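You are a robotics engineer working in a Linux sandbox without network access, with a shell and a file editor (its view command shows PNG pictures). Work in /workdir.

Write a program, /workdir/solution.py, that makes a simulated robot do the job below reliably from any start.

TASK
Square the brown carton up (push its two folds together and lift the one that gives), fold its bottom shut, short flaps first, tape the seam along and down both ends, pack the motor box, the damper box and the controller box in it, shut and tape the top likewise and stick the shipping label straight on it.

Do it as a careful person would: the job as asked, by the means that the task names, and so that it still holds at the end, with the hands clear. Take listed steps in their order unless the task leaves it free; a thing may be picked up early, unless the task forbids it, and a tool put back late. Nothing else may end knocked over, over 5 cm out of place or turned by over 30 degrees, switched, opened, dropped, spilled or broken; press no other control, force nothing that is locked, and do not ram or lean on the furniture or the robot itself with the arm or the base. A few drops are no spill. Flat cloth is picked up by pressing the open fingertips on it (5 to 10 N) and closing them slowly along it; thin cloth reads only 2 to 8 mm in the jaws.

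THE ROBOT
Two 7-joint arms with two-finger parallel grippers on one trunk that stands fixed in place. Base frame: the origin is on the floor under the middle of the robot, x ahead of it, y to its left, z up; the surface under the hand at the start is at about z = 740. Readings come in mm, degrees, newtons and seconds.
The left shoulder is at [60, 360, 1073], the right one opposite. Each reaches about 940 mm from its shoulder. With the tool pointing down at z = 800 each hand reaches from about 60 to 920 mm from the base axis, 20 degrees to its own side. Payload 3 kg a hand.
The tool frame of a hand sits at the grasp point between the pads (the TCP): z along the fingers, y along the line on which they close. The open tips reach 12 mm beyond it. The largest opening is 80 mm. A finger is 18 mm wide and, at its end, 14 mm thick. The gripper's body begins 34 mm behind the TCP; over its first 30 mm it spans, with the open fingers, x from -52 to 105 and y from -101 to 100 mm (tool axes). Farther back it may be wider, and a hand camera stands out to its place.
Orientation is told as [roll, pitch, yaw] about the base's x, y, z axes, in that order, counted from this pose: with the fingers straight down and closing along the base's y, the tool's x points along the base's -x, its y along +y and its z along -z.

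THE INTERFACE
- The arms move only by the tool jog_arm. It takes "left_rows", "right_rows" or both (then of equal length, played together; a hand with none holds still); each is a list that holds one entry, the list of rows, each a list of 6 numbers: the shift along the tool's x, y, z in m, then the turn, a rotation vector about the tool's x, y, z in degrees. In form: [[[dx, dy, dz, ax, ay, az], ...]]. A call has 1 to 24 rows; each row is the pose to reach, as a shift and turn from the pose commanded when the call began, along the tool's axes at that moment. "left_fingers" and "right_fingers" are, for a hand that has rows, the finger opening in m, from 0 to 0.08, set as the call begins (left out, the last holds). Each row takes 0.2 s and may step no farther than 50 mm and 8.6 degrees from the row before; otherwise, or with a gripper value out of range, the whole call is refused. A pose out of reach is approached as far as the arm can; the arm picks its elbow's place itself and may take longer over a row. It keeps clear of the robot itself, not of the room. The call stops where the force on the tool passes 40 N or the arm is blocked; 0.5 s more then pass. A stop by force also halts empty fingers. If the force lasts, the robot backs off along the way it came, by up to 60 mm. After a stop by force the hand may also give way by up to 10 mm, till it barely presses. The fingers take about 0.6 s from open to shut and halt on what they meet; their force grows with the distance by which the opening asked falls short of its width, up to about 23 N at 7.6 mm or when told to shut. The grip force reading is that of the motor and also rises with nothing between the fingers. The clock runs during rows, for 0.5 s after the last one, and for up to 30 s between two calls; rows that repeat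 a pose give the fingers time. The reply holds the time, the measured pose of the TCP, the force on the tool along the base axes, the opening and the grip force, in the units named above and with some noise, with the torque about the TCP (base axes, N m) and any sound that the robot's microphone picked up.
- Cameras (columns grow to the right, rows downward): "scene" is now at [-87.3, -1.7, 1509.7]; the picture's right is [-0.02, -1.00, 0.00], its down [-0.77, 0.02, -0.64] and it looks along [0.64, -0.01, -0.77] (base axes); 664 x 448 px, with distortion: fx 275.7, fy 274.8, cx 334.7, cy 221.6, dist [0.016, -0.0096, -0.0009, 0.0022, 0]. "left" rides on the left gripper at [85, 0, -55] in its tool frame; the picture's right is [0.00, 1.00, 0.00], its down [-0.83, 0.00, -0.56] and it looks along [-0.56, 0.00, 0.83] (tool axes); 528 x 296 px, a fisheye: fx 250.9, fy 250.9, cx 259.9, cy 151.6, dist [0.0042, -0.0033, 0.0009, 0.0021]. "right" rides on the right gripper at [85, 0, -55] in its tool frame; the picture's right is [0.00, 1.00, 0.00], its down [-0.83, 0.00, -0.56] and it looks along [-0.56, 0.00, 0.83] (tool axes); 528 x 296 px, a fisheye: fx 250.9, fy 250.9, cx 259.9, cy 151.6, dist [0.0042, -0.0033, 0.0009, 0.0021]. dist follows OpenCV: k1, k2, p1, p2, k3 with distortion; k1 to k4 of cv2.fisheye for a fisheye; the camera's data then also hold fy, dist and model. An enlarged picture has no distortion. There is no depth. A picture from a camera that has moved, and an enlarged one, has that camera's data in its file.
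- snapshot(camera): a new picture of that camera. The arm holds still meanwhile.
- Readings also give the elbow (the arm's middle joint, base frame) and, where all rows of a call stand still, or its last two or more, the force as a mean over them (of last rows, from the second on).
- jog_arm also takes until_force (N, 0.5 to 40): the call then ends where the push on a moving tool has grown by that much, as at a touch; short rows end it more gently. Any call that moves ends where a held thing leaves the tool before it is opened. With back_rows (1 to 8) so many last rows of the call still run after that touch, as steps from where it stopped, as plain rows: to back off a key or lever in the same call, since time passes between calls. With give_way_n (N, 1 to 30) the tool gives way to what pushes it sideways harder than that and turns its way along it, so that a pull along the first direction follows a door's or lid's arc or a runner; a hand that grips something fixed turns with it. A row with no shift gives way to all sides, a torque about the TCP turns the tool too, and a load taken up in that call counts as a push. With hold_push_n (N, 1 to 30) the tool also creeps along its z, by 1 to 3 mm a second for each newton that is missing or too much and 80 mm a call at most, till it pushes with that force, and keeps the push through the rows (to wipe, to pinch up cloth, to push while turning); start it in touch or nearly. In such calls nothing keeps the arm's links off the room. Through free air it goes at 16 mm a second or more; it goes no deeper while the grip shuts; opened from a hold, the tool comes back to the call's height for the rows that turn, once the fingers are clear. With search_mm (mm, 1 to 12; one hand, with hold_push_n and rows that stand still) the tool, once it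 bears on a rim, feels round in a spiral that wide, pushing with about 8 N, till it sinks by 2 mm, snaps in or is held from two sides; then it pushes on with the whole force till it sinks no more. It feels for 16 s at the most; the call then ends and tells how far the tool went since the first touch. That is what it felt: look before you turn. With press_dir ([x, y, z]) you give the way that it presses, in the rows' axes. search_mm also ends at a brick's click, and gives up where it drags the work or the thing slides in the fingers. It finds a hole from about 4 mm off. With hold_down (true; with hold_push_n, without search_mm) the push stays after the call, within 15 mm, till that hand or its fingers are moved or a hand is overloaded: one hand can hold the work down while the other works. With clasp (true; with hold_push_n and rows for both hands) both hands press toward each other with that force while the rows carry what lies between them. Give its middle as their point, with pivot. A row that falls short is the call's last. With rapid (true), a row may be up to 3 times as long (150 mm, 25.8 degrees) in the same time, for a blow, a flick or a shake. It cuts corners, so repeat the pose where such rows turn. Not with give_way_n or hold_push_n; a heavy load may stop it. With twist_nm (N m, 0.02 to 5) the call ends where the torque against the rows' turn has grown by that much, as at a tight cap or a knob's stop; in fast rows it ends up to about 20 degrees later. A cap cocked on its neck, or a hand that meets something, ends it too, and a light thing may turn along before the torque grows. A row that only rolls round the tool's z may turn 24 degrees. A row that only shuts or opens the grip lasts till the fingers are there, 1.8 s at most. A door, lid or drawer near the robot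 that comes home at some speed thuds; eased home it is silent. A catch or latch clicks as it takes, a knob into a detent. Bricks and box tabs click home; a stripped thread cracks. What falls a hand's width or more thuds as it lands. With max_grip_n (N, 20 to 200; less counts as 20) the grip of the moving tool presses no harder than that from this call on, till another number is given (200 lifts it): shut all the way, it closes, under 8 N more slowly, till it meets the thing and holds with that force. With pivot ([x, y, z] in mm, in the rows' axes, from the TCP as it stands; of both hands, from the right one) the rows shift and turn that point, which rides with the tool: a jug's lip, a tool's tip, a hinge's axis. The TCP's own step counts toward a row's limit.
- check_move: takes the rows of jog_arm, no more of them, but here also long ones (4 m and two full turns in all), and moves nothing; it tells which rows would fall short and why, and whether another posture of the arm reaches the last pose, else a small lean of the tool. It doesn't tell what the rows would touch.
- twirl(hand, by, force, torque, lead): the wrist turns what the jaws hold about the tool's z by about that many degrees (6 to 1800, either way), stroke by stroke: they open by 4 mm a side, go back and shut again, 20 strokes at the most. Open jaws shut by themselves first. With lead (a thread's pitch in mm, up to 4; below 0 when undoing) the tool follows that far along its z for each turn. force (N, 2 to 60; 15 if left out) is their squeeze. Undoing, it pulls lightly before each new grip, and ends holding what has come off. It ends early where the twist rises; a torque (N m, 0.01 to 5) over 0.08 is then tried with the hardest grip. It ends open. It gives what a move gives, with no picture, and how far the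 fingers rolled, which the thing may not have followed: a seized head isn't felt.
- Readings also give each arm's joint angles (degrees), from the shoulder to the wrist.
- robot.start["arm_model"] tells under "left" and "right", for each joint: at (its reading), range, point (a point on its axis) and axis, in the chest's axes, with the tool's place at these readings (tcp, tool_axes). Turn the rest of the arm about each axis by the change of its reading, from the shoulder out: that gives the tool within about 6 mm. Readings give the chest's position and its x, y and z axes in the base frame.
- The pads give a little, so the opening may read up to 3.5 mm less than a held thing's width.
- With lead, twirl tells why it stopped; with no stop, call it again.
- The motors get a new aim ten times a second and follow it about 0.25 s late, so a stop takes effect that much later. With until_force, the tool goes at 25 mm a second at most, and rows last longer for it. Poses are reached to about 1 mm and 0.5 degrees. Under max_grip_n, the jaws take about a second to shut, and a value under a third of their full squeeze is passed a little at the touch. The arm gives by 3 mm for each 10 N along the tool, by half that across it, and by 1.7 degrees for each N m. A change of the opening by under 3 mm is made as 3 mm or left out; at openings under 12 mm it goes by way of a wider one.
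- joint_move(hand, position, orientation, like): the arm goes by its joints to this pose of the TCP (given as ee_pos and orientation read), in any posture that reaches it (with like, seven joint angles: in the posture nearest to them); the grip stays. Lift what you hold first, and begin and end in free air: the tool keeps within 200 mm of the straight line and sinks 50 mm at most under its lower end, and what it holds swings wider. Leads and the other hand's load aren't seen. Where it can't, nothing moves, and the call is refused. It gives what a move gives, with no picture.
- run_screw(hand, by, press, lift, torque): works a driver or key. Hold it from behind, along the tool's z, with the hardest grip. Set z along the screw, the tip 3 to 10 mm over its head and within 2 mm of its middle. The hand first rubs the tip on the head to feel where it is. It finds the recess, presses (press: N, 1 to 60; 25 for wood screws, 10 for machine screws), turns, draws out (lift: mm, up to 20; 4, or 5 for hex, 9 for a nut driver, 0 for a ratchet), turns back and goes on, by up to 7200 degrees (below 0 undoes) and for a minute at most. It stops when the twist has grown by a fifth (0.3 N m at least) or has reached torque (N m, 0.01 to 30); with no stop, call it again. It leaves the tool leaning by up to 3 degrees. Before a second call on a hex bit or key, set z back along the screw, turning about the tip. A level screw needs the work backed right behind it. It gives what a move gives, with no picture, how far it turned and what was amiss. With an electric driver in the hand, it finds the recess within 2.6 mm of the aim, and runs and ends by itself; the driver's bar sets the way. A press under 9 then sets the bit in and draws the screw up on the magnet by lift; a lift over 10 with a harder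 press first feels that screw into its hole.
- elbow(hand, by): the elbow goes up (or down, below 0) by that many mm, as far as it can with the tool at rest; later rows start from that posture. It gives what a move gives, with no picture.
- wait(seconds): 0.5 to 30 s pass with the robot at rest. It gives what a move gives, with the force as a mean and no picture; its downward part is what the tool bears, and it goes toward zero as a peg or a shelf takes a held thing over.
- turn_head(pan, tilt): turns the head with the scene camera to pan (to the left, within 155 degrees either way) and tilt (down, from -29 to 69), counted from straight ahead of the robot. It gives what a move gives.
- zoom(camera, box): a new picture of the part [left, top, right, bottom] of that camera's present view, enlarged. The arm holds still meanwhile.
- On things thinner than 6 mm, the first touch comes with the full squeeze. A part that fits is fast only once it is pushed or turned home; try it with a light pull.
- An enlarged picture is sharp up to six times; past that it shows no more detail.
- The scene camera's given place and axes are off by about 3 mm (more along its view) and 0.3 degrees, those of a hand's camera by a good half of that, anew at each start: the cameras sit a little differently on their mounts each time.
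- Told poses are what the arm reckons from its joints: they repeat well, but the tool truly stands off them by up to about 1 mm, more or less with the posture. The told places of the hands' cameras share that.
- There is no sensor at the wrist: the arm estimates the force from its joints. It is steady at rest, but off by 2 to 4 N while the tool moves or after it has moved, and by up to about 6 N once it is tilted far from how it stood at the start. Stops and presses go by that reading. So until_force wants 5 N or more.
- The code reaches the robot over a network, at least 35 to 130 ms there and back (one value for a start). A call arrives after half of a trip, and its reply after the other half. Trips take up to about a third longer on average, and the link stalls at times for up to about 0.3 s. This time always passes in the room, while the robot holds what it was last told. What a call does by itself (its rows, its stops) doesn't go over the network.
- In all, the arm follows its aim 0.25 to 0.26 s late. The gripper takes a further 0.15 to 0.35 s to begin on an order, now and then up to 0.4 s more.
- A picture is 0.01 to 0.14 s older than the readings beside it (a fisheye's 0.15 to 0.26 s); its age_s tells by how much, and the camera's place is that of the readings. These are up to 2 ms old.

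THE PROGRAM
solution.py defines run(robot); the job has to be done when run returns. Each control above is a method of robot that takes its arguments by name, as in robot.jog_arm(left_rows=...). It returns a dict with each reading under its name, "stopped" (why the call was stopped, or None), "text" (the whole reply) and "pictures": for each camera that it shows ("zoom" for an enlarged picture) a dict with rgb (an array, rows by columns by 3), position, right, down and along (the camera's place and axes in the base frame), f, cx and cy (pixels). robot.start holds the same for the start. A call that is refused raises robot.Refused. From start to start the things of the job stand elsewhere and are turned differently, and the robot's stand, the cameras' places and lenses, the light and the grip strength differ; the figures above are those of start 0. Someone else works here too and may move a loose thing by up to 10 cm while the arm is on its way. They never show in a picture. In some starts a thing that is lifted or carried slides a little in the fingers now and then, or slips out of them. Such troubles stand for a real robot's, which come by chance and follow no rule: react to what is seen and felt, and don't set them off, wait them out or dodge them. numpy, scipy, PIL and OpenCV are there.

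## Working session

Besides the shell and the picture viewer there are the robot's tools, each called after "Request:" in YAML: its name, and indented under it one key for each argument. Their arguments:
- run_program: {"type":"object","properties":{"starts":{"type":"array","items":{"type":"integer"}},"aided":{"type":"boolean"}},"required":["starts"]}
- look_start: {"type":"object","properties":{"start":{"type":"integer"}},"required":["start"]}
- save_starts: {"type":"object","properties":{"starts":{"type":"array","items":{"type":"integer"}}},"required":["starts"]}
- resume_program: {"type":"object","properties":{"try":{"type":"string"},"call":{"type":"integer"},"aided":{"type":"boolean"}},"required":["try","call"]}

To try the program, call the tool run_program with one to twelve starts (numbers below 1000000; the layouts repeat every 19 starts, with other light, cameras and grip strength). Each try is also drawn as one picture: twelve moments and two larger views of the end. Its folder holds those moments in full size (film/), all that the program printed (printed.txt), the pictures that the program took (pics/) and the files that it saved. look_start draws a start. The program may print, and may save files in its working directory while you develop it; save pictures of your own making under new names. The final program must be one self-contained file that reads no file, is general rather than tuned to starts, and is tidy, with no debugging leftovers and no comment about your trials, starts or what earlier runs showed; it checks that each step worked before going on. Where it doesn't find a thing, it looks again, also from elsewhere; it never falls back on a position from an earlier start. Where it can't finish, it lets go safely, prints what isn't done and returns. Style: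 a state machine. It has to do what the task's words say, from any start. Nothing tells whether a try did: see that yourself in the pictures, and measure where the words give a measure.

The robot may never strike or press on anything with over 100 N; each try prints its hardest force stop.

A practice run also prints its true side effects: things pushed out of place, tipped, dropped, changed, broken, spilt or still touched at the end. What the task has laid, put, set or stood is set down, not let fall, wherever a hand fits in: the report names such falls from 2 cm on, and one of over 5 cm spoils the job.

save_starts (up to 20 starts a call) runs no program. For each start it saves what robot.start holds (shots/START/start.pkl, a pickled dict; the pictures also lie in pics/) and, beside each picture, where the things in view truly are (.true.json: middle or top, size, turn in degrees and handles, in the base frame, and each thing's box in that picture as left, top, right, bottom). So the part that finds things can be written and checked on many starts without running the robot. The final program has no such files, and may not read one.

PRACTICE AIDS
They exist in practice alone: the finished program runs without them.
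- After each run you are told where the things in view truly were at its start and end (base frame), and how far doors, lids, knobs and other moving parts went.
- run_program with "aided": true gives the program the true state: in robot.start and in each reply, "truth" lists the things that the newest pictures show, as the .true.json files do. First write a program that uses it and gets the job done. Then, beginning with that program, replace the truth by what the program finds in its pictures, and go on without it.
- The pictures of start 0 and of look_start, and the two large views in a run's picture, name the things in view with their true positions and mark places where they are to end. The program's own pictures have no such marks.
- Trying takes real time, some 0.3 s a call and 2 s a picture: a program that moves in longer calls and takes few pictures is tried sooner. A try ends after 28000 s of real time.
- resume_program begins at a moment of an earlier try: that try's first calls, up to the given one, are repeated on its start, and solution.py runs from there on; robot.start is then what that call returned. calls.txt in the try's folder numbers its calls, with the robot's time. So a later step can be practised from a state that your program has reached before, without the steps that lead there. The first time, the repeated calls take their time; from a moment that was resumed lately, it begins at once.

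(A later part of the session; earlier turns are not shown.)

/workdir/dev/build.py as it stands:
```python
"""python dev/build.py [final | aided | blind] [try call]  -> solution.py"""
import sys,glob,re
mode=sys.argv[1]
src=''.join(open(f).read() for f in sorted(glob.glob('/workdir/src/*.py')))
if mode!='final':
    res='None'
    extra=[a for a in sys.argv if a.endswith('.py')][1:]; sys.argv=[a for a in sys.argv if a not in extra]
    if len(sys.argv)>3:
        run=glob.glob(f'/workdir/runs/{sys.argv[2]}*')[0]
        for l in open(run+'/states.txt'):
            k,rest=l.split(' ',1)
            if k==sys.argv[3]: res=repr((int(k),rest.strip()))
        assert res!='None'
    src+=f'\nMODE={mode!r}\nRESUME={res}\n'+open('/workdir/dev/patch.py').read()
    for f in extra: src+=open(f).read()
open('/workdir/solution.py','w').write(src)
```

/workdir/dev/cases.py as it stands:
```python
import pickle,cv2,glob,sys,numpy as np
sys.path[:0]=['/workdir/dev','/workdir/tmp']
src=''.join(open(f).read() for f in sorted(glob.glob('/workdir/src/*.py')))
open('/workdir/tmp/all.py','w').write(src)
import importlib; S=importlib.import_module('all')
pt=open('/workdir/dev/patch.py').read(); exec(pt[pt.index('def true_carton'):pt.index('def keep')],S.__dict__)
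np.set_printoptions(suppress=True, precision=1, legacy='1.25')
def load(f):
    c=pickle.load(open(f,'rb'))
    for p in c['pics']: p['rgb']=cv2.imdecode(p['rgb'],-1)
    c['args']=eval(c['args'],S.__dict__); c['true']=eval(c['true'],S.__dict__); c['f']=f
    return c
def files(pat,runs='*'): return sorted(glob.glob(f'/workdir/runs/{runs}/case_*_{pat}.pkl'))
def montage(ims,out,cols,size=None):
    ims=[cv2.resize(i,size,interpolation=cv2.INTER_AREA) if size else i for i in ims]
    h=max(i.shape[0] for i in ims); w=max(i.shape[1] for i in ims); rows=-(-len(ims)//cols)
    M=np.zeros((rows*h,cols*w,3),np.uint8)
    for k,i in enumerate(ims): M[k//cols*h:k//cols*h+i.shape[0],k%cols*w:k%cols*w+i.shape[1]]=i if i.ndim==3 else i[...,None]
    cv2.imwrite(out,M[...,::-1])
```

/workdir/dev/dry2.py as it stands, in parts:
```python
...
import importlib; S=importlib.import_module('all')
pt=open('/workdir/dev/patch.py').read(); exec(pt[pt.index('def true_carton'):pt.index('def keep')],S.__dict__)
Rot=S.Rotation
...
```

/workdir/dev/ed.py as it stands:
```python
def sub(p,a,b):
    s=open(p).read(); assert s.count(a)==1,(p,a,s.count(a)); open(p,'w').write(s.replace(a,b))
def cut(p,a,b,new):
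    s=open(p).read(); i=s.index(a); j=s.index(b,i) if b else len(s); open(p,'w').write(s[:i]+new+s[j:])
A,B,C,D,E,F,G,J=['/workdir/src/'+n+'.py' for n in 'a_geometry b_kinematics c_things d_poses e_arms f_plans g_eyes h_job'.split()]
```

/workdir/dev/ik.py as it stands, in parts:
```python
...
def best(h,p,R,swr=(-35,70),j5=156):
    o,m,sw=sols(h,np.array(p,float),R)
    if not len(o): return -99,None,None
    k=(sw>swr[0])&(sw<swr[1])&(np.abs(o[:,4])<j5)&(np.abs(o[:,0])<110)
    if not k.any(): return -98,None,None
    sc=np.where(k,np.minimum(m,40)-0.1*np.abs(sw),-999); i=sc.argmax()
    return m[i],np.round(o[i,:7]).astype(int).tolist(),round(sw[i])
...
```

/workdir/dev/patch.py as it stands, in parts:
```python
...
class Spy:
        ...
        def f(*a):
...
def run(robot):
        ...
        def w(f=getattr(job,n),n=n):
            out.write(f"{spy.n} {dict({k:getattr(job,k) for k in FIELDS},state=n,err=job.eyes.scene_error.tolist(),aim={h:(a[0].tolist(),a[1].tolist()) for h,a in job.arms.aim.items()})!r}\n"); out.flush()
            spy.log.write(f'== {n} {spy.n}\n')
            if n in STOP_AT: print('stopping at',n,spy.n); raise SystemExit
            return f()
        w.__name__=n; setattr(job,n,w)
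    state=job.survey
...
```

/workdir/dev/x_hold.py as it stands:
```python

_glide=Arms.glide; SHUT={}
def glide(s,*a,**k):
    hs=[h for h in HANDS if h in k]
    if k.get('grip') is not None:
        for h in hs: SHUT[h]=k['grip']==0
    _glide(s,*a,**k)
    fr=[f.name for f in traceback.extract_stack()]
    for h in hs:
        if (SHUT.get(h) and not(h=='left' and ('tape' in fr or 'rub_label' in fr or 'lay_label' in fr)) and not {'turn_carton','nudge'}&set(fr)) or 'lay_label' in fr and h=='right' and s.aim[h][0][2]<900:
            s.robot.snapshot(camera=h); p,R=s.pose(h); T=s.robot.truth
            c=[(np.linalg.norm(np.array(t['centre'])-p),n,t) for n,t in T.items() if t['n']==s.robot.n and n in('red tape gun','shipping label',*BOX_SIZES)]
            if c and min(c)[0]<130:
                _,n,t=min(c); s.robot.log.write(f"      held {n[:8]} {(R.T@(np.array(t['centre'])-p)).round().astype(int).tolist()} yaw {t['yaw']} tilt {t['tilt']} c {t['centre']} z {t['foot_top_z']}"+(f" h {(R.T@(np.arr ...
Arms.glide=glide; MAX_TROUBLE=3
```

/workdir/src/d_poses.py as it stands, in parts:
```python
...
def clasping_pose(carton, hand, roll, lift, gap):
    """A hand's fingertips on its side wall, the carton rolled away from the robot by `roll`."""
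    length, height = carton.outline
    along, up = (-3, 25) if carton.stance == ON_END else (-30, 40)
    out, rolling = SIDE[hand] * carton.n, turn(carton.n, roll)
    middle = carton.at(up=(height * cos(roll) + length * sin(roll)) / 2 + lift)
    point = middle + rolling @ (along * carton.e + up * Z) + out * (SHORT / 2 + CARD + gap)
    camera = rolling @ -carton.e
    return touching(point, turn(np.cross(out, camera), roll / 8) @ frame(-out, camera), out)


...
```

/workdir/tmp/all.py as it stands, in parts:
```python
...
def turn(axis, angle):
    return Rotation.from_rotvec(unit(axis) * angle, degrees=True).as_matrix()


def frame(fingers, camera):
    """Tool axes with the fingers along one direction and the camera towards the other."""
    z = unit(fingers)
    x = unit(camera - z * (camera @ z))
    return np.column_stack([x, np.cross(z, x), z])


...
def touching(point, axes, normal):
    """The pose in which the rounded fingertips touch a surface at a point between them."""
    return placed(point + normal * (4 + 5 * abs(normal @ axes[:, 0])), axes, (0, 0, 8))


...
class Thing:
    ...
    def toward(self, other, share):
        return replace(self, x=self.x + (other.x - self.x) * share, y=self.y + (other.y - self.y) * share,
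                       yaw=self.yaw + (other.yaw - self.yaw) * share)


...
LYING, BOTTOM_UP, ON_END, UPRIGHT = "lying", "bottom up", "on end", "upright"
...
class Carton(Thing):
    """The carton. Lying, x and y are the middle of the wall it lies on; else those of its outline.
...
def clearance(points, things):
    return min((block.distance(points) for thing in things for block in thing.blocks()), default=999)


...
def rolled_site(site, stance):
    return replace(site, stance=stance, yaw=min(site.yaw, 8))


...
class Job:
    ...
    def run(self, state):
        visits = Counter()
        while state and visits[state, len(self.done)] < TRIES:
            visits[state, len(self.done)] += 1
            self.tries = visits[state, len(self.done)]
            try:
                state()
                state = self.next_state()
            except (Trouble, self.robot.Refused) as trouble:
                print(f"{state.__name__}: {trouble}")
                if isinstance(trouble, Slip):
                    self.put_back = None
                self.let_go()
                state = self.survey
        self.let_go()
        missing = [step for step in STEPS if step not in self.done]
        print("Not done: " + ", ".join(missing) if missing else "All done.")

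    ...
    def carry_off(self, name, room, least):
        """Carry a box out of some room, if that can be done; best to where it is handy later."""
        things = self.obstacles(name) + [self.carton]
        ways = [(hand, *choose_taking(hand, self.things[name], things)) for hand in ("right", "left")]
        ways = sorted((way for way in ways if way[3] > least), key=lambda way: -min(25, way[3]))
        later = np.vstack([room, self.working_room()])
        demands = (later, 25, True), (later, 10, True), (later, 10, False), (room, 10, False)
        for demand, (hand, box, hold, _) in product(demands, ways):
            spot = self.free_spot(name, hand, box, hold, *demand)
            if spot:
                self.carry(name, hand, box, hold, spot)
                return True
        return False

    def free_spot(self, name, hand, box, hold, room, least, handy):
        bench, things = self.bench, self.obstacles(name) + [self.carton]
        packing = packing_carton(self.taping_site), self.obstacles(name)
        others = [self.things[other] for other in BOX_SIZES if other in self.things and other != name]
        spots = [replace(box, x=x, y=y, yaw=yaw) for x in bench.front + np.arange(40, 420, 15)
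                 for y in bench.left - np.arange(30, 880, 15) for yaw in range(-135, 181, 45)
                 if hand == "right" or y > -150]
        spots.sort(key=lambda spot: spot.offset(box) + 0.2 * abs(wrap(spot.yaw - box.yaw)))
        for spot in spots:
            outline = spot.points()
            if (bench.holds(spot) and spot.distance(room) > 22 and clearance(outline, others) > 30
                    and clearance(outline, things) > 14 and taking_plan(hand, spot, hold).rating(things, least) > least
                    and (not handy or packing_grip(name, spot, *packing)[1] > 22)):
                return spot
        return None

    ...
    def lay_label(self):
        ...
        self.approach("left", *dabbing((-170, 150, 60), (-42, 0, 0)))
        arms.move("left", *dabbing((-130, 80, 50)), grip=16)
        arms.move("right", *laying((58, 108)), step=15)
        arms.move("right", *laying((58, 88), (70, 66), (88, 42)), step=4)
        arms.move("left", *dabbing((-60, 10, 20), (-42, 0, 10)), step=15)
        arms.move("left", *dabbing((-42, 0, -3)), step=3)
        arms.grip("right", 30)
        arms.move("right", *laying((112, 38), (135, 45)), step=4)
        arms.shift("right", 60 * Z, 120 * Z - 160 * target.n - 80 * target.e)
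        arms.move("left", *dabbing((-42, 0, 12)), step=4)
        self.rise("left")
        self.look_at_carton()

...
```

```bash
cd /workdir && sleep 240; pgrep -f dry2 >/dev/null && sleep 120; uniq tmp/d.txt | grep -v "slide C\| carry \|slow"; grep -h "ratings" tmp/d0.txt tmp/d1.txt | sed 's/.*C(//; s/bott[a-z ]*//; s/ratings//' | tr '\n' ';'
```

```text
== 0
== 1
    roll_over:1806 approach:1317 left JM margin (-34.7515311593593, [-43, 49, 89, 164, -7, -68, 43], 49) [ 400.7   18.1 1110.3]
    roll_over:1807 left margin -42 row 2/4 [-31, 69, 68, 160, -22, -75, 28] sw 69
    roll_over:1808 right clear 4 bench
== 2
== 3
    stand_carton:1632 left clear -1 bench
== 4
== 5
== 6
    tape:1712 use_gun:1737 right margin 8 row 11/11 [-7, 58, -1, 38, 70, 105, 79] sw -1
    nudge controller box [-60.  -0.   0.]
== 7
    tape:1712 lay_tape:1787 right margin 8 row 3/13 [-18, -22, 2, 166, 53, 101, -23] sw -1
    roll_over:1806 approach:1317 left JM margin (-35.78033601547999, [-43, 48, 89, 164, -7, -69, 44], 48) [ 394.8   18.1 1110.3]
    roll_over:1807 left margin -43 row 2/4 [-31, 69, 67, 161, -22, -76, 28] sw 69
    pack:1836 approach:1317 right JM margin (6.923202480506067, [62, 56, 2, 37, -10, 103, -28], 2) [ 420.1  269.5 1019. ]
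== 8
    stand_carton:1636 left margin 7 row 3/3 [42, 63, -1, 37, 2, 66, -4] sw -1
    stand_carton:1637 left margin 7 row 1/3 [42, 62, -1, 38, 2, 65, -4] sw -1
    tape:1712 use_gun:1737 right margin 8 row 12/12 [-10, 58, 10, 38, 61, 101, 80] sw 9
    lay_label:1889 gap ((9, 'AB', 'H1H2'), 2)
    lay_label:1890 gap ((9, 'AB', 'H1H2'), 0)
    lay_label:1891 gap ((13, 'AB', 'H1H2'), 0)
    lay_label:1894 rise:1333 gap ((14, 'WA', 'FW'), 2)
== 9
    nudge controller box [ 0. 30.  0.]
    tape:1712 use_gun:1737 right margin 8 row 9/9 [12, 58, 8, 38, 62, 105, 79] sw 7
    roll_over:1807 left margin -29 row 1/4 [-43, 69, 84, 159, -10, -62, 25] sw 69
== 10
== 11
== 12
    lay_label:1889 gap ((8, 'AB', 'H1H2'), 1)
    lay_label:1894 rise:1333 gap ((5, 'WA', 'FW'), 2)
== 13
    nudge controller box [ -51. -141.    0.]
== 14
    stand_carton:1636 left margin 7 row 3/3 [43, 62, -1, 38, 2, 65, -4] sw -1
    stand_carton:1637 left margin 8 row 1/3 [43, 62, -1, 38, 2, 65, -4] sw -1
== 15
    nudge controller box [-30.  -1.   0.]
== 16
    lay_label:1889 gap ((19, 'AB', 'H1H2'), 1)
== 17
== 18
    nudge controller box [20. 22.  0.]
    square:1600 left margin 3 row 5/5 [7, -50, 0, 171, 11, 56, -74] sw 0
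    roll_over:1806 approach:1317 left JM margin (-29.184706259807996, [-36, 56, 87, 157, -7, -62, 37], 56) [ 409.6  -33.1 1110.3]
    roll_over:1807 left margin -31 row 1/4 [-33, 70, 84, 157, -8, -64, 24] sw 70
    nudge controller box [0. 0. 0.]
    tape:1712 lay_tape:1787 right margin 7 row 4/13 [-28, -11, 4, 167, 49, 94, -30] sw -1
567.0 -120 30 15.9s  [32, 31, 15];506.0 -80 35 16.1s  [32, 18, 10];552.7 -220 25 19.5s  [12, 32, 14];586.2 -280 20 5.7s  [39, 39, 18];533.0 -220 25 12.1s  [35, 34, 11];552.7 -280 20 12.1s  [26, 40, 16];627.6 -280 10 3.8s  [39, 31, 13];500.1 -80 35 16.5s  [29, 24, 7];630.3 -260 10 5.2s  [40, 33, 13];550.0 -80 35 13.6s  [32, 23, 13];581.8 -280 20 16.4s  [24, 38, 18];592.2 -280 20 7.5s  [38, 37, 19];595.3 -260 20 17.4s  [28, 38, 19];586.2 -280 20 6.8s  [35, 39, 18];629.7 -260 10 4.3s  [38, 33, 12];583.1 -200 25 8.2s  [38, 31, 18];555.6 -200 25 12.6s  [32, 35, 13];535.5 -280 20 19.2s  [17, 39, 14];506.0 -140 30 20.7s  [26, 27, 7];
```

```bash
cd /workdir && python - <<'E'
import sys; sys.path.insert(0,'/workdir/dev')
import cases; from all import *
import ik
for site in(Carton(500,-80,35,BOTTOM_UP),Carton(506,-140,30,BOTTOM_UP),Carton(550,-80,35,BOTTOM_UP),Carton(533,-220,25,BOTTOM_UP)):
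    print(site.x,site.y,site.yaw)
    for tilt in(0,-10,-20,-30):
        row=[]
        for roll,lift,gap in((0,200,50),(0,100,50),(0,50,30),(0,0,15),(0,0,-4),(10,10,-4),(20,10,-4),(30,10,-4),(45,10,-4),(90,10,-4)):
            c=site.toward(rolled_site(site,ON_END),min(1,roll/45)); p=clasping_pose(c,'left',roll,lift,gap)
            p=(p[0],turn(Z,tilt*max(0,1-roll/45))@p[1]); b=ik.best('left',*p); row.append(f'{b[0]:.0f}'+(str(b[1][4:6])+f's{b[2]}' if lift in(200,) or (roll,lift,gap)==(0,0,-4) else ''))
        print('  ',tilt,*row)
E
```

```text
500 -80 35
   0 -38[-8, -71]s69 11 17 24 22[142, 51]s70 23 29 35 34 43
   -10 17[146, 37]s36 21 26 30 32[132, 46]s60 33 34 36 34 43
   -20 25[139, 14]s69 24 29 32 35[118, 42]s55 34 35 36 34 43
   -30 18[117, 71]s0 19 25 31 34[121, 81]s3 31 31 31 34 43
506 -140 30
   0 -31[-10, -64]s69 11 17 23 22[142, 46]s69 22 27 34 40 45
   -10 21[143, 53]s8 26 29 34 33[131, 44]s57 34 36 40 40 45
   -20 33[130, 15]s66 32 36 40 40[124, 61]s27 40 40 40 40 45
   -30 27[115, 69]s3 28 34 40 41[123, 82]s-1 40 39 39 40 45
550 -80 35
   0 -29[-11, -62]s69 14 19 25 24[140, 47]s67 26 34 40 42 51
   -10 24[139, 37]s36 28 32 36 35[129, 45]s54 38 40 37 42 51
   -20 31[126, 13]s68 30 34 34 38[125, 68]s18 36 36 38 42 51
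   -30 25[114, 73]s0 27 33 38 41[121, 83]s-2 39 39 39 42 51
533 -220 25
   0 9[155, 51]s2 14 18 24 23[141, 40]s66 24 27 33 40 42
   -10 27[137, 46]s17 30 33 36 36[128, 42]s50 36 38 40 40 42
   -20 40[122, 53]s14 40 40 41 41[123, 60]s21 40 40 41 40 42
   -30 42[115, 71]s-1 43 47 44 45[119, 75]s2 40 40 40 40 42
```

```bash
cd /workdir && python - <<'E'
import sys; sys.path.insert(0,'dev')
from ed import *
sub(D,"""    return touching(point, turn(np.cross(out, camera), roll / 8) @ frame(-out, camera), out)""","""    slant = roll / 8 - (max(0, carton.yaw - 20) if hand == "left" else 0)
    return touching(point, turn(np.cross(out, camera), slant) @ frame(-out, camera), out)""")
sub(J,"120 * Z - 160 * target.n - 80 * target.e","120 * Z - 220 * target.n - 80 * target.e")
sub(J,"""            except (Trouble, self.robot.Refused) as trouble:
                print(f"{state.__name__}: {trouble}")""","""            except Exception as trouble:
                print(f"{state.__name__}: {trouble}")""")
sub(J,"demands = (later, 25, True), (later, 10, True), (later, 10, False), (room, 10, False)","demands = (later, 25, 42, True), (later, 16, 30, True), (later, 16, 30, False), (room, 10, 30, False)")
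sub(J,"def free_spot(self, name, hand, box, hold, room, least, handy):","def free_spot(self, name, hand, box, hold, room, least, apart, handy):")
sub(J,"clearance(outline, others) > 30","clearance(outline, others) > apart")
sub('dev/patch.py',"            return f()\n","""            try: return f()
            except (Trouble,spy.Refused): raise
            except Exception: traceback.print_exc(file=sys.stdout); raise
""")
E
export OMP_NUM_THREADS=1; python dev/dry2.py >/dev/null; (python dev/dry2.py 1 7 8 > tmp/d0.txt & python dev/dry2.py 9 12 18 > tmp/d1.txt; wait); cat tmp/d0.txt tmp/d1.txt | grep -v "slide C\|slow\|ratings\|calls\|right clear -[12] tape gun" | uniq | sed 's/== start \([0-9]*\).*/== \1/' | cut -c1-170; python dev/build.py blind dev/x_hold.py
```

```text
== 1
    clear_table carry mot r (0, 0, 10) 488,56,5 -> 396,255,45
    clear_table carry dam r (0, -21.0, 7) 441,167,-145 -> 501,-555,-90
    lay_label:1889 gap ((14, 'AB', 'H1H2'), 4)
    lay_label:1890 gap ((14, 'AB', 'H1H2'), 0)
== 7
    clear_table carry mot r (0, 0, 10) 551,136,15 -> 540,250,0
    clear_table carry con r (0, 0, 10) 435,158,15 -> 495,-485,90
    tape:1713 lay_tape:1788 right margin 8 row 3/13 [-18, -22, 2, 166, 53, 101, -23] sw -1
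    pack carry dam r (0, 0, 10) 424,312,-85 -> 420,295,-90
    pack:1837 approach:1318 right JM margin (6.923202480506067, [62, 56, 2, 37, -10, 103, -28], 2) [ 420.1  269.5 1019. ]
== 8
    stand_carton:1637 left margin 7 row 3/3 [42, 63, -1, 37, 2, 66, -4] sw -1
    stand_carton:1638 left margin 7 row 1/3 [42, 62, -1, 38, 2, 65, -4] sw -1
    clear_table carry mot r (0, 0, 10) 545,-4,-5 -> 540,28,0
    tape:1713 use_gun:1738 right margin 8 row 12/12 [-10, 58, 10, 38, 61, 101, 80] sw 9
    lay_label:1890 gap ((9, 'AB', 'H1H2'), 2)
    lay_label:1891 gap ((9, 'AB', 'H1H2'), 0)
    lay_label:1892 gap ((13, 'AB', 'H1H2'), 0)
== 9
    clear_table carry mot r (0, 0, 10) 505,66,148 -> 800,-472,180
    clear_table carry dam r (0, 0, 10) 451,221,-70 -> 500,-397,0
    nudge controller box [ 0. 30.  0.]
    clear_table carry con l (25, -31.0, 7) 600,196,-90 -> 560,248,45
== 12
    clear_table carry mot r (45, -14.0, 7) 385,-161,-170 -> 370,-21,180
    clear_table carry con r (25, -31.0, 7) 539,103,-75 -> 700,-471,-135
    lay_label:1889 gap ((7, 'AB', 'H1H2'), 4)
    lay_label:1890 gap ((10, 'AB', 'H1H2'), 1)
    lay_label:1895 rise:1334 gap ((16, 'WA', 'FW'), 2)
== 18
    clear_table carry mot r (0, 0, 10) 328,94,-40 -> 456,261,-45
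    clear_table carry dam r (0, 0, 10) 358,198,55 -> 621,-549,90
    nudge controller box [-22.  20.   0.]
    square:1601 left margin 3 row 5/5 [7, -50, 0, 171, 11, 56, -74] sw 0
```

Request:
run_program:
  starts: [58,59,62,64,65,66,68,69,70,71,74,75]
  aided: true

```text
start 58: the program ran to its end; ended at 575 s after 281 calls; force stops 1, the hardest at 40 N; side effects: none; picture: runs/086_start58/film.png
truly, at the start (base frame, mm): brown carton middle [431.0, -106.0, 742.0], turned -86.0 degrees; motor box middle [466.0, 61.0, 765.0], turned -87.0 degrees; brown carton inside top [387.0, -109.0, 818.0], turned -86.0 degrees; damper box middle [433.0, 173.0, 757.0], turned -52.0 degrees; controller box middle [552.0, 187.0, 755.0], turned 121.0 degrees; shipping label middle [674.0, 153.0, 815.0], turned -73.0 degrees; brown carton back top flap middle [529.0, -250.0, 751.0], turned to 0.0 degrees (shut 90.0, open 0.0); landing cloth middle [495.0, 389.0, 760.0], its own corners [[521.0, 489.0, 741.0], [556.0, 409.0, 756.0], [526.0, 338.0, 782.0], [378.0, 425.0, 741.0]], 23% lying open; brown carton back wall middle [440.0, -256.0, 751.0], turned to 178.0 degrees (shut 90.0, open 0.0); brown carton front top flap middle [520.0, -101.0, 742.0], turned to 0.0 degrees (shut 90.0, open 0.0); label feeder middle [699.0, 161.0, 777.0], turned -73.0 degrees; brown carton left top flap middle [514.0, -66.0, 748.0], turned to 0.0 degrees (shut 90.0, open 0.0); brown carton left wall middle [429.0, -71.0, 748.0], turned to 2.0 degrees (shut 90.0, open 0.0); brown carton back bottom flap middle [352.0, -261.0, 751.0], turned to 0.0 degrees (shut 90.0, open 0.0); carton leaflet middle [793.0, -153.0, 873.0], turned -96.0 degrees; brown carton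 front bottom flap middle [343.0, -112.0, 742.0], turned to 0.0 degrees (shut 90.0, open 0.0)
truly, at the end (base frame, mm): brown carton middle [515.0, -215.0, 792.0], turned -174.0 degrees; motor box middle [620.0, -548.0, 765.0], turned 0.0 degrees; brown carton inside top [507.0, -139.0, 748.0], turned -174.0 degrees; damper box middle [424.0, 187.0, 757.0], turned -45.0 degrees; controller box middle [552.0, 187.0, 755.0], turned 121.0 degrees; shipping label middle [674.0, 153.0, 815.0], turned -73.0 degrees; red tape gun middle [595.0, -471.0, 769.0], turned 2.0 degrees; spinner cap middle [675.0, -755.0, 751.0], turned -90.0 degrees; spare tape roll middle [845.0, -555.0, 764.0], turned -90.0 degrees; brown carton front top flap middle [517.0, -239.0, 873.0], turned to -39.3 degrees (shut 90.0, open 0.0); knurled shaft nut middle [675.0, -835.0, 747.0], turned -90.0 degrees; spare motor middle [445.0, 630.0, 763.0], turned -90.0 degrees; spare tape roll middle [935.0, -455.0, 764.0], turned -90.0 degrees; long propeller middle [805.0, -825.0, 746.0], turned -90.0 degrees; lens filter tin middle [445.0, 725.0, 761.0], turned -90.0 degrees; wind meter middle [550.0, 678.0, 760.0], turned -90.0 degrees
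truly, parts that move: brown carton back top flap turns from 90 (shut) to 0 (open) degrees: 0 at the start, -80.1 to 3.6 on the way, -38.8 at the end; brown carton back wall turns from 90 (shut) to 0 (open) degrees: 178 at the start, 45 to 178 on the way, 92.5 at the end; brown carton front top flap turns from 90 (shut) to 0 (open) degrees: 0 at the start, -80.9 to 1.5 on the way, -39.3 at the end; brown carton left top flap turns from 90 (shut) to 0 (open) degrees: 0 at the start, 0 to 0 on the way, 0 at the end; brown carton left wall turns from 90 (shut) to 0 (open) degrees: 2 at the start, 2 to 135 on the way, 87.5 at the end; brown carton back bottom flap turns from 90 (shut) to 0 (open) degrees: 0 at the start, -2.3 to 90.4 on the way, 90.2 at the end; brown carton front bottom flap turns from 90 (shut) to 0 (open) degrees: 0 at the start, 0 to 90.4 on the way, 90.3 at the end; brown carton left bottom flap turns from 90 (shut) to 0 (open) degrees: 0 at the start, 0 to 157.1 on the way, 90 at the end
slide_carton: stopped in row 4 (right hand): the force on the tool passed its limit at 40 N (the readings are from after the stop); the commanded pose is now the measured one
pack: the motor box has moved
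pack: the motor box has moved
pack: the motor box has moved
too much trouble 281
calls 281 real 667

start 59: the program ran to its end; ended at 947 s after 472 calls; force stops 1, the hardest at 40 N; side effects: none; picture: runs/086_start59/film.png
truly, at the start (base frame, mm): brown carton middle [423.0, -188.0, 742.0], turned -91.0 degrees; motor box middle [383.0, -15.0, 765.0], turned -86.0 degrees; brown carton inside top [379.0, -188.0, 818.0], turned -91.0 degrees; damper box middle [543.0, -23.0, 757.0], turned 125.0 degrees; controller box middle [412.0, 149.0, 755.0], turned 49.0 degrees; shipping label middle [595.0, 102.0, 815.0], turned -96.0 degrees; label feeder middle [621.0, 100.0, 777.0], turned -96.0 degrees; brown carton back wall middle [421.0, -338.0, 751.0], turned to 178.0 degrees (shut 90.0, open 0.0); brown carton back top flap middle [509.0, -340.0, 751.0], turned to 0.0 degrees (shut 90.0, open 0.0); outgoing parcel middle [845.0, 95.0, 775.0], turned -86.0 degrees; brown carton back bottom flap middle [332.0, -337.0, 751.0], turned to 0.0 degrees (shut 90.0, open 0.0); brown carton front top flap middle [512.0, -190.0, 742.0], turned to 0.0 degrees (shut 90.0, open 0.0); brown carton left wall middle [424.0, -153.0, 748.0], turned to 2.0 degrees (shut 90.0, open 0.0); brown carton left top flap middle [509.0, -155.0, 748.0], turned to 0.0 degrees (shut 90.0, open 0.0); brown carton front bottom flap middle [335.0, -187.0, 742.0], turned to 0.0 degrees (shut 90.0, open 0.0); brown carton left bottom flap middle [339.0, -152.0, 748.0], turned to 0.0 degrees (shut 90.0, open 0.0)
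truly, at the end (base frame, mm): brown carton middle [588.0, -287.0, 792.0], turned -151.0 degrees; brown carton inside top [551.0, -220.0, 748.0], turned -151.0 degrees; shipping label middle [525.0, -190.0, 845.0], turned 119.0 degrees; lens filter tin middle [395.0, 625.0, 761.0], turned -90.0 degrees; spare motor middle [395.0, 530.0, 763.0], turned -90.0 degrees; red tape gun middle [516.0, -561.0, 769.0], turned 6.0 degrees; brown carton right top flap middle [483.0, -256.0, 837.0], turned to 93.2 degrees (shut 90.0, open 0.0); wind meter middle [500.0, 578.0, 760.0], turned -90.0 degrees; spare battery middle [395.0, 720.0, 762.0], turned -90.0 degrees; spare battery middle [500.0, 673.0, 762.0], turned -90.0 degrees; brown carton front top flap middle [570.0, -253.0, 843.0], turned to 90.2 degrees (shut 90.0, open 0.0); brown carton right wall middle [450.0, -276.0, 792.0], turned to 87.5 degrees (shut 90.0, open 0.0); brown carton back top flap middle [526.0, -189.0, 843.0], turned to 90.3 degrees (shut 90.0, open 0.0); brown carton right bottom flap middle [483.0, -256.0, 745.0], turned to 89.7 degrees (shut 90.0, open 0.0)
truly, parts that move: brown carton back wall turns from 90 (shut) to 0 (open) degrees: 178 at the start, 45 to 178 on the way, 92.5 at the end; brown carton back top flap turns from 90 (shut) to 0 (open) degrees: 0 at the start, -79.9 to 90.4 on the way, 90.3 at the end; brown carton back bottom flap turns from 90 (shut) to 0 (open) degrees: 0 at the start, -2.1 to 90.4 on the way, 90 at the end; brown carton front top flap turns from 90 (shut) to 0 (open) degrees: 0 at the start, -79.8 to 90.3 on the way, 90.2 at the end; brown carton left wall turns from 90 (shut) to 0 (open) degrees: 2 at the start, 2 to 135 on the way, 87.5 at the end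; brown carton left top flap turns from 90 (shut) to 0 (open) degrees: 0 at the start, 0 to 155.1 on the way, 90.9 at the end; brown carton front bottom flap turns from 90 (shut) to 0 (open) degrees: 0 at the start, 0 to 90.4 on the way, 90 at the end; brown carton left bottom flap turns from 90 (shut) to 0 (open) degrees: 0 at the start, 0 to 158.4 on the way, 89.7 at the end
tape: stopped in row 7 (right hand): the force on the tool passed its limit at 40 N (the readings are from after the stop); the commanded pose is now the measured one
   reach 244 pack:1837 put_in:1855 right hand out of reach, approached as far as the arm can: row 1
   reach 268 pack:1837 put_in:1855 right hand out of reach, approached as far as the arm can: row 1
   reach 293 pack:1837 put_in:1855 right hand out of reach, approached as far as the arm can: row 1
All done.
calls 472 real 998

start 62: the program ran to its end; ended at 835 s after 430 calls; force stops 0; side effects: none; picture: runs/086_start62/film.png
truly, at the start (base frame, mm): brown carton middle [605.0, -264.0, 742.0], turned -85.0 degrees; motor box middle [489.0, -48.0, 765.0], turned 121.0 degrees; brown carton inside top [561.0, -268.0, 818.0], turned -85.0 degrees; damper box middle [478.0, 47.0, 757.0], turned 40.0 degrees; controller box middle [583.0, 98.0, 755.0], turned 84.0 degrees; shipping label middle [697.0, -33.0, 815.0], turned -106.0 degrees; landing cloth middle [545.0, 239.0, 760.0], its own corners [[571.0, 339.0, 741.0], [606.0, 260.0, 756.0], [576.0, 188.0, 782.0], [428.0, 276.0, 741.0]], 23% lying open; brown carton back bottom flap middle [529.0, -421.0, 751.0], turned to 0.0 degrees (shut 90.0, open 0.0); brown carton front bottom flap middle [517.0, -272.0, 742.0], turned to 0.0 degrees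 (shut 90.0, open 0.0); brown carton left bottom flap middle [518.0, -236.0, 748.0], turned to 0.0 degrees (shut 90.0, open 0.0); label feeder middle [723.0, -40.0, 777.0], turned -106.0 degrees; brown carton back wall middle [618.0, -414.0, 751.0], turned to 178.0 degrees (shut 90.0, open 0.0); brown carton left wall middle [603.0, -229.0, 748.0], turned to 2.0 degrees (shut 90.0, open 0.0); brown carton back top flap middle [706.0, -406.0, 751.0], turned to 0.0 degrees (shut 90.0, open 0.0); brown carton front top flap middle [694.0, -257.0, 742.0], turned to 0.0 degrees (shut 90.0, open 0.0); brown carton left top flap middle [687.0, -222.0, 748.0], turned to 0.0 degrees (shut 90.0, open 0.0)
truly, at the end (base frame, mm): brown carton middle [578.0, -356.0, 866.0], turned 26.0 degrees; motor box middle [460.0, -573.0, 765.0], turned 44.0 degrees; brown carton inside top [544.0, -287.0, 911.0], turned 26.0 degrees; damper box middle [774.0, -572.0, 757.0], turned -45.0 degrees; controller box middle [583.0, 98.0, 755.0], turned 84.0 degrees; shipping label middle [697.0, -33.0, 815.0], turned -106.0 degrees; brown carton left bottom flap middle [482.0, -319.0, 909.0], turned to 96.5 degrees (shut 90.0, open 0.0); brown carton front bottom flap middle [561.0, -321.0, 917.0], turned to 90.1 degrees (shut 90.0, open 0.0); brown carton left wall middle [447.0, -334.0, 866.0], turned to 87.4 degrees (shut 90.0, open 0.0); brown carton back bottom flap middle [533.0, -249.0, 917.0], turned to 90.3 degrees (shut 90.0, open 0.0); brown carton right bottom flap middle [613.0, -251.0, 913.0], turned to 90.0 degrees (shut 90.0, open 0.0); lens filter tin middle [495.0, 575.0, 761.0], turned -90.0 degrees; brown carton left top flap middle [447.0, -334.0, 782.0], turned to 0.0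 degrees (shut 90.0, open 0.0); spare battery middle [495.0, 670.0, 762.0], turned -90.0 degrees; brown carton back wall middle [516.0, -215.0, 866.0], turned to 92.6 degrees (shut 90.0, open 0.0); spare motor middle [495.0, 480.0, 763.0], turned -90.0 degrees
truly, parts that move: brown carton back bottom flap turns from 90 (shut) to 0 (open) degrees: 0 at the start, -1.9 to 90.3 on the way, 90.3 at the end; brown carton front bottom flap turns from 90 (shut) to 0 (open) degrees: 0 at the start, 0 to 90.4 on the way, 90.1 at the end; brown carton left bottom flap turns from 90 (shut) to 0 (open) degrees: 0 at the start, 0 to 164.6 on the way, 96.5 at the end; brown carton back wall turns from 90 (shut) to 0 (open) degrees: 178 at the start, 45 to 178 on the way, 92.6 at the end; brown carton left wall turns from 90 (shut) to 0 (open) degrees: 2 at the start, 2 to 135 on the way, 87.4 at the end; brown carton back top flap turns from 90 (shut) to 0 (open) degrees: 0 at the start, -0.4 to 2.6 on the way, 0.3 at the end; brown carton front top flap turns from 90 (shut) to 0 (open) degrees: 0 at the start, -2.2 to 2.3 on the way, 1.4 at the end; brown carton left top flap turns from 90 (shut) to 0 (open) degrees: 0 at the start, 0 to 0 on the way, 0 at the end
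tape: the tape has gaps
tape: the tape has gaps
tape: the tape has gaps
tape: the tape has gaps
too much trouble 430
calls 430 real 997

start 64: the program ran to its end; ended at 1019 s after 506 calls; force stops 0; side effects: none; picture: runs/086_start64/film.png
truly, at the start (base frame, mm): brown carton middle [513.0, -38.0, 742.0], turned -83.0 degrees; motor box middle [548.0, 139.0, 765.0], turned 103.0 degrees; brown carton inside top [468.0, -43.0, 818.0], turned -83.0 degrees; damper box middle [426.0, 315.0, 757.0], turned -177.0 degrees; controller box middle [436.0, 162.0, 755.0], turned -165.0 degrees; shipping label middle [637.0, 178.0, 815.0], turned -85.0 degrees; label feeder middle [663.0, 181.0, 777.0], turned -85.0 degrees; brown carton back top flap middle [618.0, -177.0, 751.0], turned to 0.0 degrees (shut 90.0, open 0.0); landing cloth middle [495.0, 439.0, 760.0], its own corners [[521.0, 539.0, 741.0], [556.0, 460.0, 756.0], [526.0, 388.0, 782.0], [378.0, 476.0, 741.0]], 23% lying open; brown carton back wall middle [530.0, -187.0, 751.0], turned to 178.0 degrees (shut 90.0, open 0.0); red tape gun middle [599.0, -371.0, 769.0], turned 4.0 degrees; brown carton back bottom flap middle [441.0, -197.0, 751.0], turned to 0.0 degrees (shut 90.0, open 0.0); carton leaflet middle [865.0, -70.0, 873.0], turned -90.0 degrees; brown carton front top flap middle [601.0, -28.0, 742.0], turned to 0.0 degrees (shut 90.0, open 0.0); brown carton left top flap middle [593.0, 7.0, 748.0], turned to 0.0 degrees (shut 90.0, open 0.0); brown carton left wall middle [509.0, -3.0, 748.0], turned to 2.0 degrees (shut 90.0, open 0.0)
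truly, at the end (base frame, mm): brown carton middle [527.0, -161.0, 792.0], turned -145.0 degrees; motor box middle [455.0, -67.0, 768.0], turned -145.0 degrees; brown carton inside top [483.0, -98.0, 748.0], turned -145.0 degrees; shipping label middle [458.0, -75.0, 845.0], turned 124.0 degrees; spare motor middle [445.0, 680.0, 763.0], turned -90.0 degrees; lens filter tin middle [445.0, 775.0, 761.0], turned -90.0 degrees; landing cloth middle [495.0, 439.0, 760.0], its own corners [[521.0, 539.0, 741.0], [556.0, 460.0, 756.0], [526.0, 388.0, 782.0], [378.0, 476.0, 741.0]], 23% lying open; wind meter middle [550.0, 728.0, 760.0], turned -90.0 degrees; red tape gun middle [598.0, -371.0, 769.0], turned 3.0 degrees
truly, parts that move: brown carton back top flap turns from 90 (shut) to 0 (open) degrees: 0 at the start, -80.2 to 90.4 on the way, 90.4 at the end; brown carton back wall turns from 90 (shut) to 0 (open) degrees: 178 at the start, 45 to 178 on the way, 92.5 at the end; brown carton back bottom flap turns from 90 (shut) to 0 (open) degrees: 0 at the start, -2.4 to 90.4 on the way, 90 at the end; brown carton front top flap turns from 90 (shut) to 0 (open) degrees: 0 at the start, -80.8 to 90.4 on the way, 90.3 at the end; brown carton left top flap turns from 90 (shut) to 0 (open) degrees: 0 at the start, 0 to 158.3 on the way, 92.9 at the end; brown carton left wall turns from 90 (shut) to 0 (open) degrees: 2 at the start, 2 to 135 on the way, 87.5 at the end; brown carton front bottom flap turns from 90 (shut) to 0 (open) degrees: 0 at the start, 0 to 90.4 on the way, 90 at the end; brown carton left bottom flap turns from 90 (shut) to 0 (open) degrees: 0 at the start, 0 to 158.3 on the way, 89.9 at the end
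   reach 266 pack:1837 put_in:1855 right hand out of reach, approached as far as the arm can: row 1
   reach 304 pack:1837 put_in:1855 right hand out of reach, approached as far as the arm can: row 1
   reach 327 pack:1837 put_in:1855 right hand out of reach, approached as far as the arm can: row 1
All done.
calls 506 real 1098

start 65: the program ran to its end; ended at 572 s after 279 calls; force stops 1, the hardest at 40 N; side effects: ship dampers is still touched; picture: runs/086_start65/film.png
truly, at the start (base frame, mm): brown carton middle [710.0, -211.0, 742.0], turned -106.0 degrees; motor box middle [546.0, -1.0, 765.0], turned 170.0 degrees; brown carton inside top [667.0, -199.0, 818.0], turned -106.0 degrees; damper box middle [595.0, 153.0, 757.0], turned 38.0 degrees; controller box middle [706.0, 139.0, 755.0], turned -164.0 degrees; shipping label middle [835.0, 80.0, 815.0], turned -121.0 degrees; brown carton back bottom flap middle [584.0, -331.0, 751.0], turned to 0.0 degrees (shut 90.0, open 0.0); brown carton right bottom flap middle [578.0, -366.0, 744.0], turned to -0.0 degrees (shut 90.0, open 0.0); brown carton front bottom flap middle [625.0, -187.0, 742.0], turned to 0.0 degrees (shut 90.0, open 0.0); brown carton back wall middle [669.0, -355.0, 751.0], turned to 178.0 degrees (shut 90.0, open 0.0); brown carton left bottom flap middle [638.0, -154.0, 748.0], turned to 0.0 degrees (shut 90.0, open 0.0); landing cloth middle [645.0, 289.0, 760.0], its own corners [[671.0, 389.0, 741.0], [706.0, 310.0, 756.0], [676.0, 238.0, 782.0], [528.0, 326.0, 741.0]], 23% lying open; brown carton left wall middle [720.0, -177.0, 748.0], turned to 2.0 degrees (shut 90.0, open 0.0); brown carton back top flap middle [755.0, -380.0, 751.0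], turned to 0.0 degrees (shut 90.0, open 0.0); brown carton front top flap middle [796.0, -236.0, 742.0], turned to 0.0 degrees (shut 90.0, open 0.0); brown carton left top flap middle [802.0, -201.0, 748.0], turned to 0.0 degrees (shut 90.0, open 0.0)
truly, at the end (base frame, mm): brown carton middle [643.0, -334.0, 792.0], turned -173.0 degrees; motor box middle [627.0, -212.0, 769.0], turned 97.0 degrees; brown carton inside top [634.0, -258.0, 748.0], turned -173.0 degrees; damper box middle [549.0, -60.0, 763.0], turned -163.0 degrees; controller box middle [706.0, 139.0, 755.0], turned -164.0 degrees; shipping label middle [835.0, 80.0, 815.0], turned -121.0 degrees; brown carton back wall middle [617.0, -183.0, 792.0], turned to 92.5 degrees (shut 90.0, open 0.0); brown carton back top flap middle [614.0, -159.0, 873.0], turned to -38.2 degrees (shut 90.0, open 0.0); brown carton back bottom flap middle [622.0, -220.0, 742.0], turned to 90.1 degrees (shut 90.0, open 0.0); brown carton right bottom flap middle [557.0, -266.0, 746.0], turned to 90.0 degrees (shut 90.0, open 0.0); brown carton right wall middle [519.0, -273.0, 792.0], turned to 87.5 degrees (shut 90.0, open 0.0); brown carton right top flap middle [520.0, -273.0, 877.0], turned to 0.0 degrees (shut 90.0, open 0.0); brown carton left bottom flap middle [704.0, -250.0, 746.0], turned to 90.7 degrees (shut 90.0, open 0.0); brown carton front bottom flap middle [639.0, -296.0, 742.0], turned to 90.3 degrees (shut 90.0, open 0.0); brown carton left wall middle [741.0, -244.0, 792.0], turned to 87.5 degrees (shut 90.0, open 0.0); brown carton left top flap middle [741.0, -244.0, 877.0], turned to 0.0 degrees (shut 90.0, open 0.0)
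truly, parts that move: brown carton back bottom flap turns from 90 (shut) to 0 (open) degrees: 0 at the start, -2.1 to 90.3 on the way, 90.1 at the end; brown carton right bottom flap turns from 90 (shut) to 0 (open) degrees: -0 at the start, -0 to 154.5 on the way, 90 at the end; brown carton front bottom flap turns from 90 (shut) to 0 (open) degrees: 0 at the start, 0 to 90.4 on the way, 90.3 at the end; brown carton back wall turns from 90 (shut) to 0 (open) degrees: 178 at the start, 45 to 178 on the way, 92.5 at the end; brown carton left bottom flap turns from 90 (shut) to 0 (open) degrees: 0 at the start, 0 to 159.7 on the way, 90.7 at the end; brown carton left wall turns from 90 (shut) to 0 (open) degrees: 2 at the start, 2 to 135 on the way, 87.5 at the end; brown carton back top flap turns from 90 (shut) to 0 (open) degrees: 0 at the start, -79.6 to 4.3 on the way, -38.2 at the end; brown carton front top flap turns from 90 (shut) to 0 (open) degrees: 0 at the start, -80.6 to 1.7 on the way, -39.4 at the end
roll_over: stopped in row 7 (left hand): the force on the tool passed its limit at 40 N (the readings are from after the stop); the commanded pose is now the measured one
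   reach 226 pack:1837 put_in:1855 right hand out of reach, approached as far as the arm can: row 1
pack: stopped in row 19 (right hand): the held thing left the tool; the commanded pose is now the measured one
clear_table: the damper box is not in the hand
clear_table: the damper box is not in the hand
too much trouble 279
calls 279 real 613

start 66: the program ran to its end; ended at 623 s after 303 calls; force stops 0; side effects: none; picture: runs/086_start66/film.png
truly, at the start (base frame, mm): brown carton middle [638.0, -94.0, 742.0], turned -77.0 degrees; motor box middle [510.0, 65.0, 765.0], turned 148.0 degrees; brown carton inside top [594.0, -104.0, 818.0], turned -77.0 degrees; damper box middle [456.0, 223.0, 757.0], turned -165.0 degrees; controller box middle [604.0, 165.0, 755.0], turned 85.0 degrees; shipping label middle [713.0, 154.0, 815.0], turned -97.0 degrees; landing cloth middle [545.0, 389.0, 760.0], its own corners [[571.0, 489.0, 741.0], [606.0, 410.0, 756.0], [576.0, 338.0, 782.0], [428.0, 426.0, 741.0]], 23% lying open; brown carton back bottom flap middle [585.0, -260.0, 751.0], turned to 0.0 degrees (shut 90.0, open 0.0); brown carton back wall middle [671.0, -240.0, 751.0], turned to 178.0 degrees (shut 90.0, open 0.0); label feeder middle [738.0, 151.0, 777.0], turned -97.0 degrees; brown carton back top flap middle [758.0, -220.0, 751.0], turned to 0.0 degrees (shut 90.0, open 0.0); red tape gun middle [596.0, -459.0, 769.0], turned 31.0 degrees; brown carton front bottom flap middle [551.0, -113.0, 742.0], turned to 0.0 degrees (shut 90.0, open 0.0); brown carton left bottom flap middle [547.0, -78.0, 748.0], turned to 0.0 degrees (shut 90.0, open 0.0); brown carton left wall middle [630.0, -59.0, 748.0], turned to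 2.0 degrees (shut 90.0, open 0.0); brown carton front top flap middle [725.0, -74.0, 742.0], turned to 0.0 degrees (shut 90.0, open 0.0)
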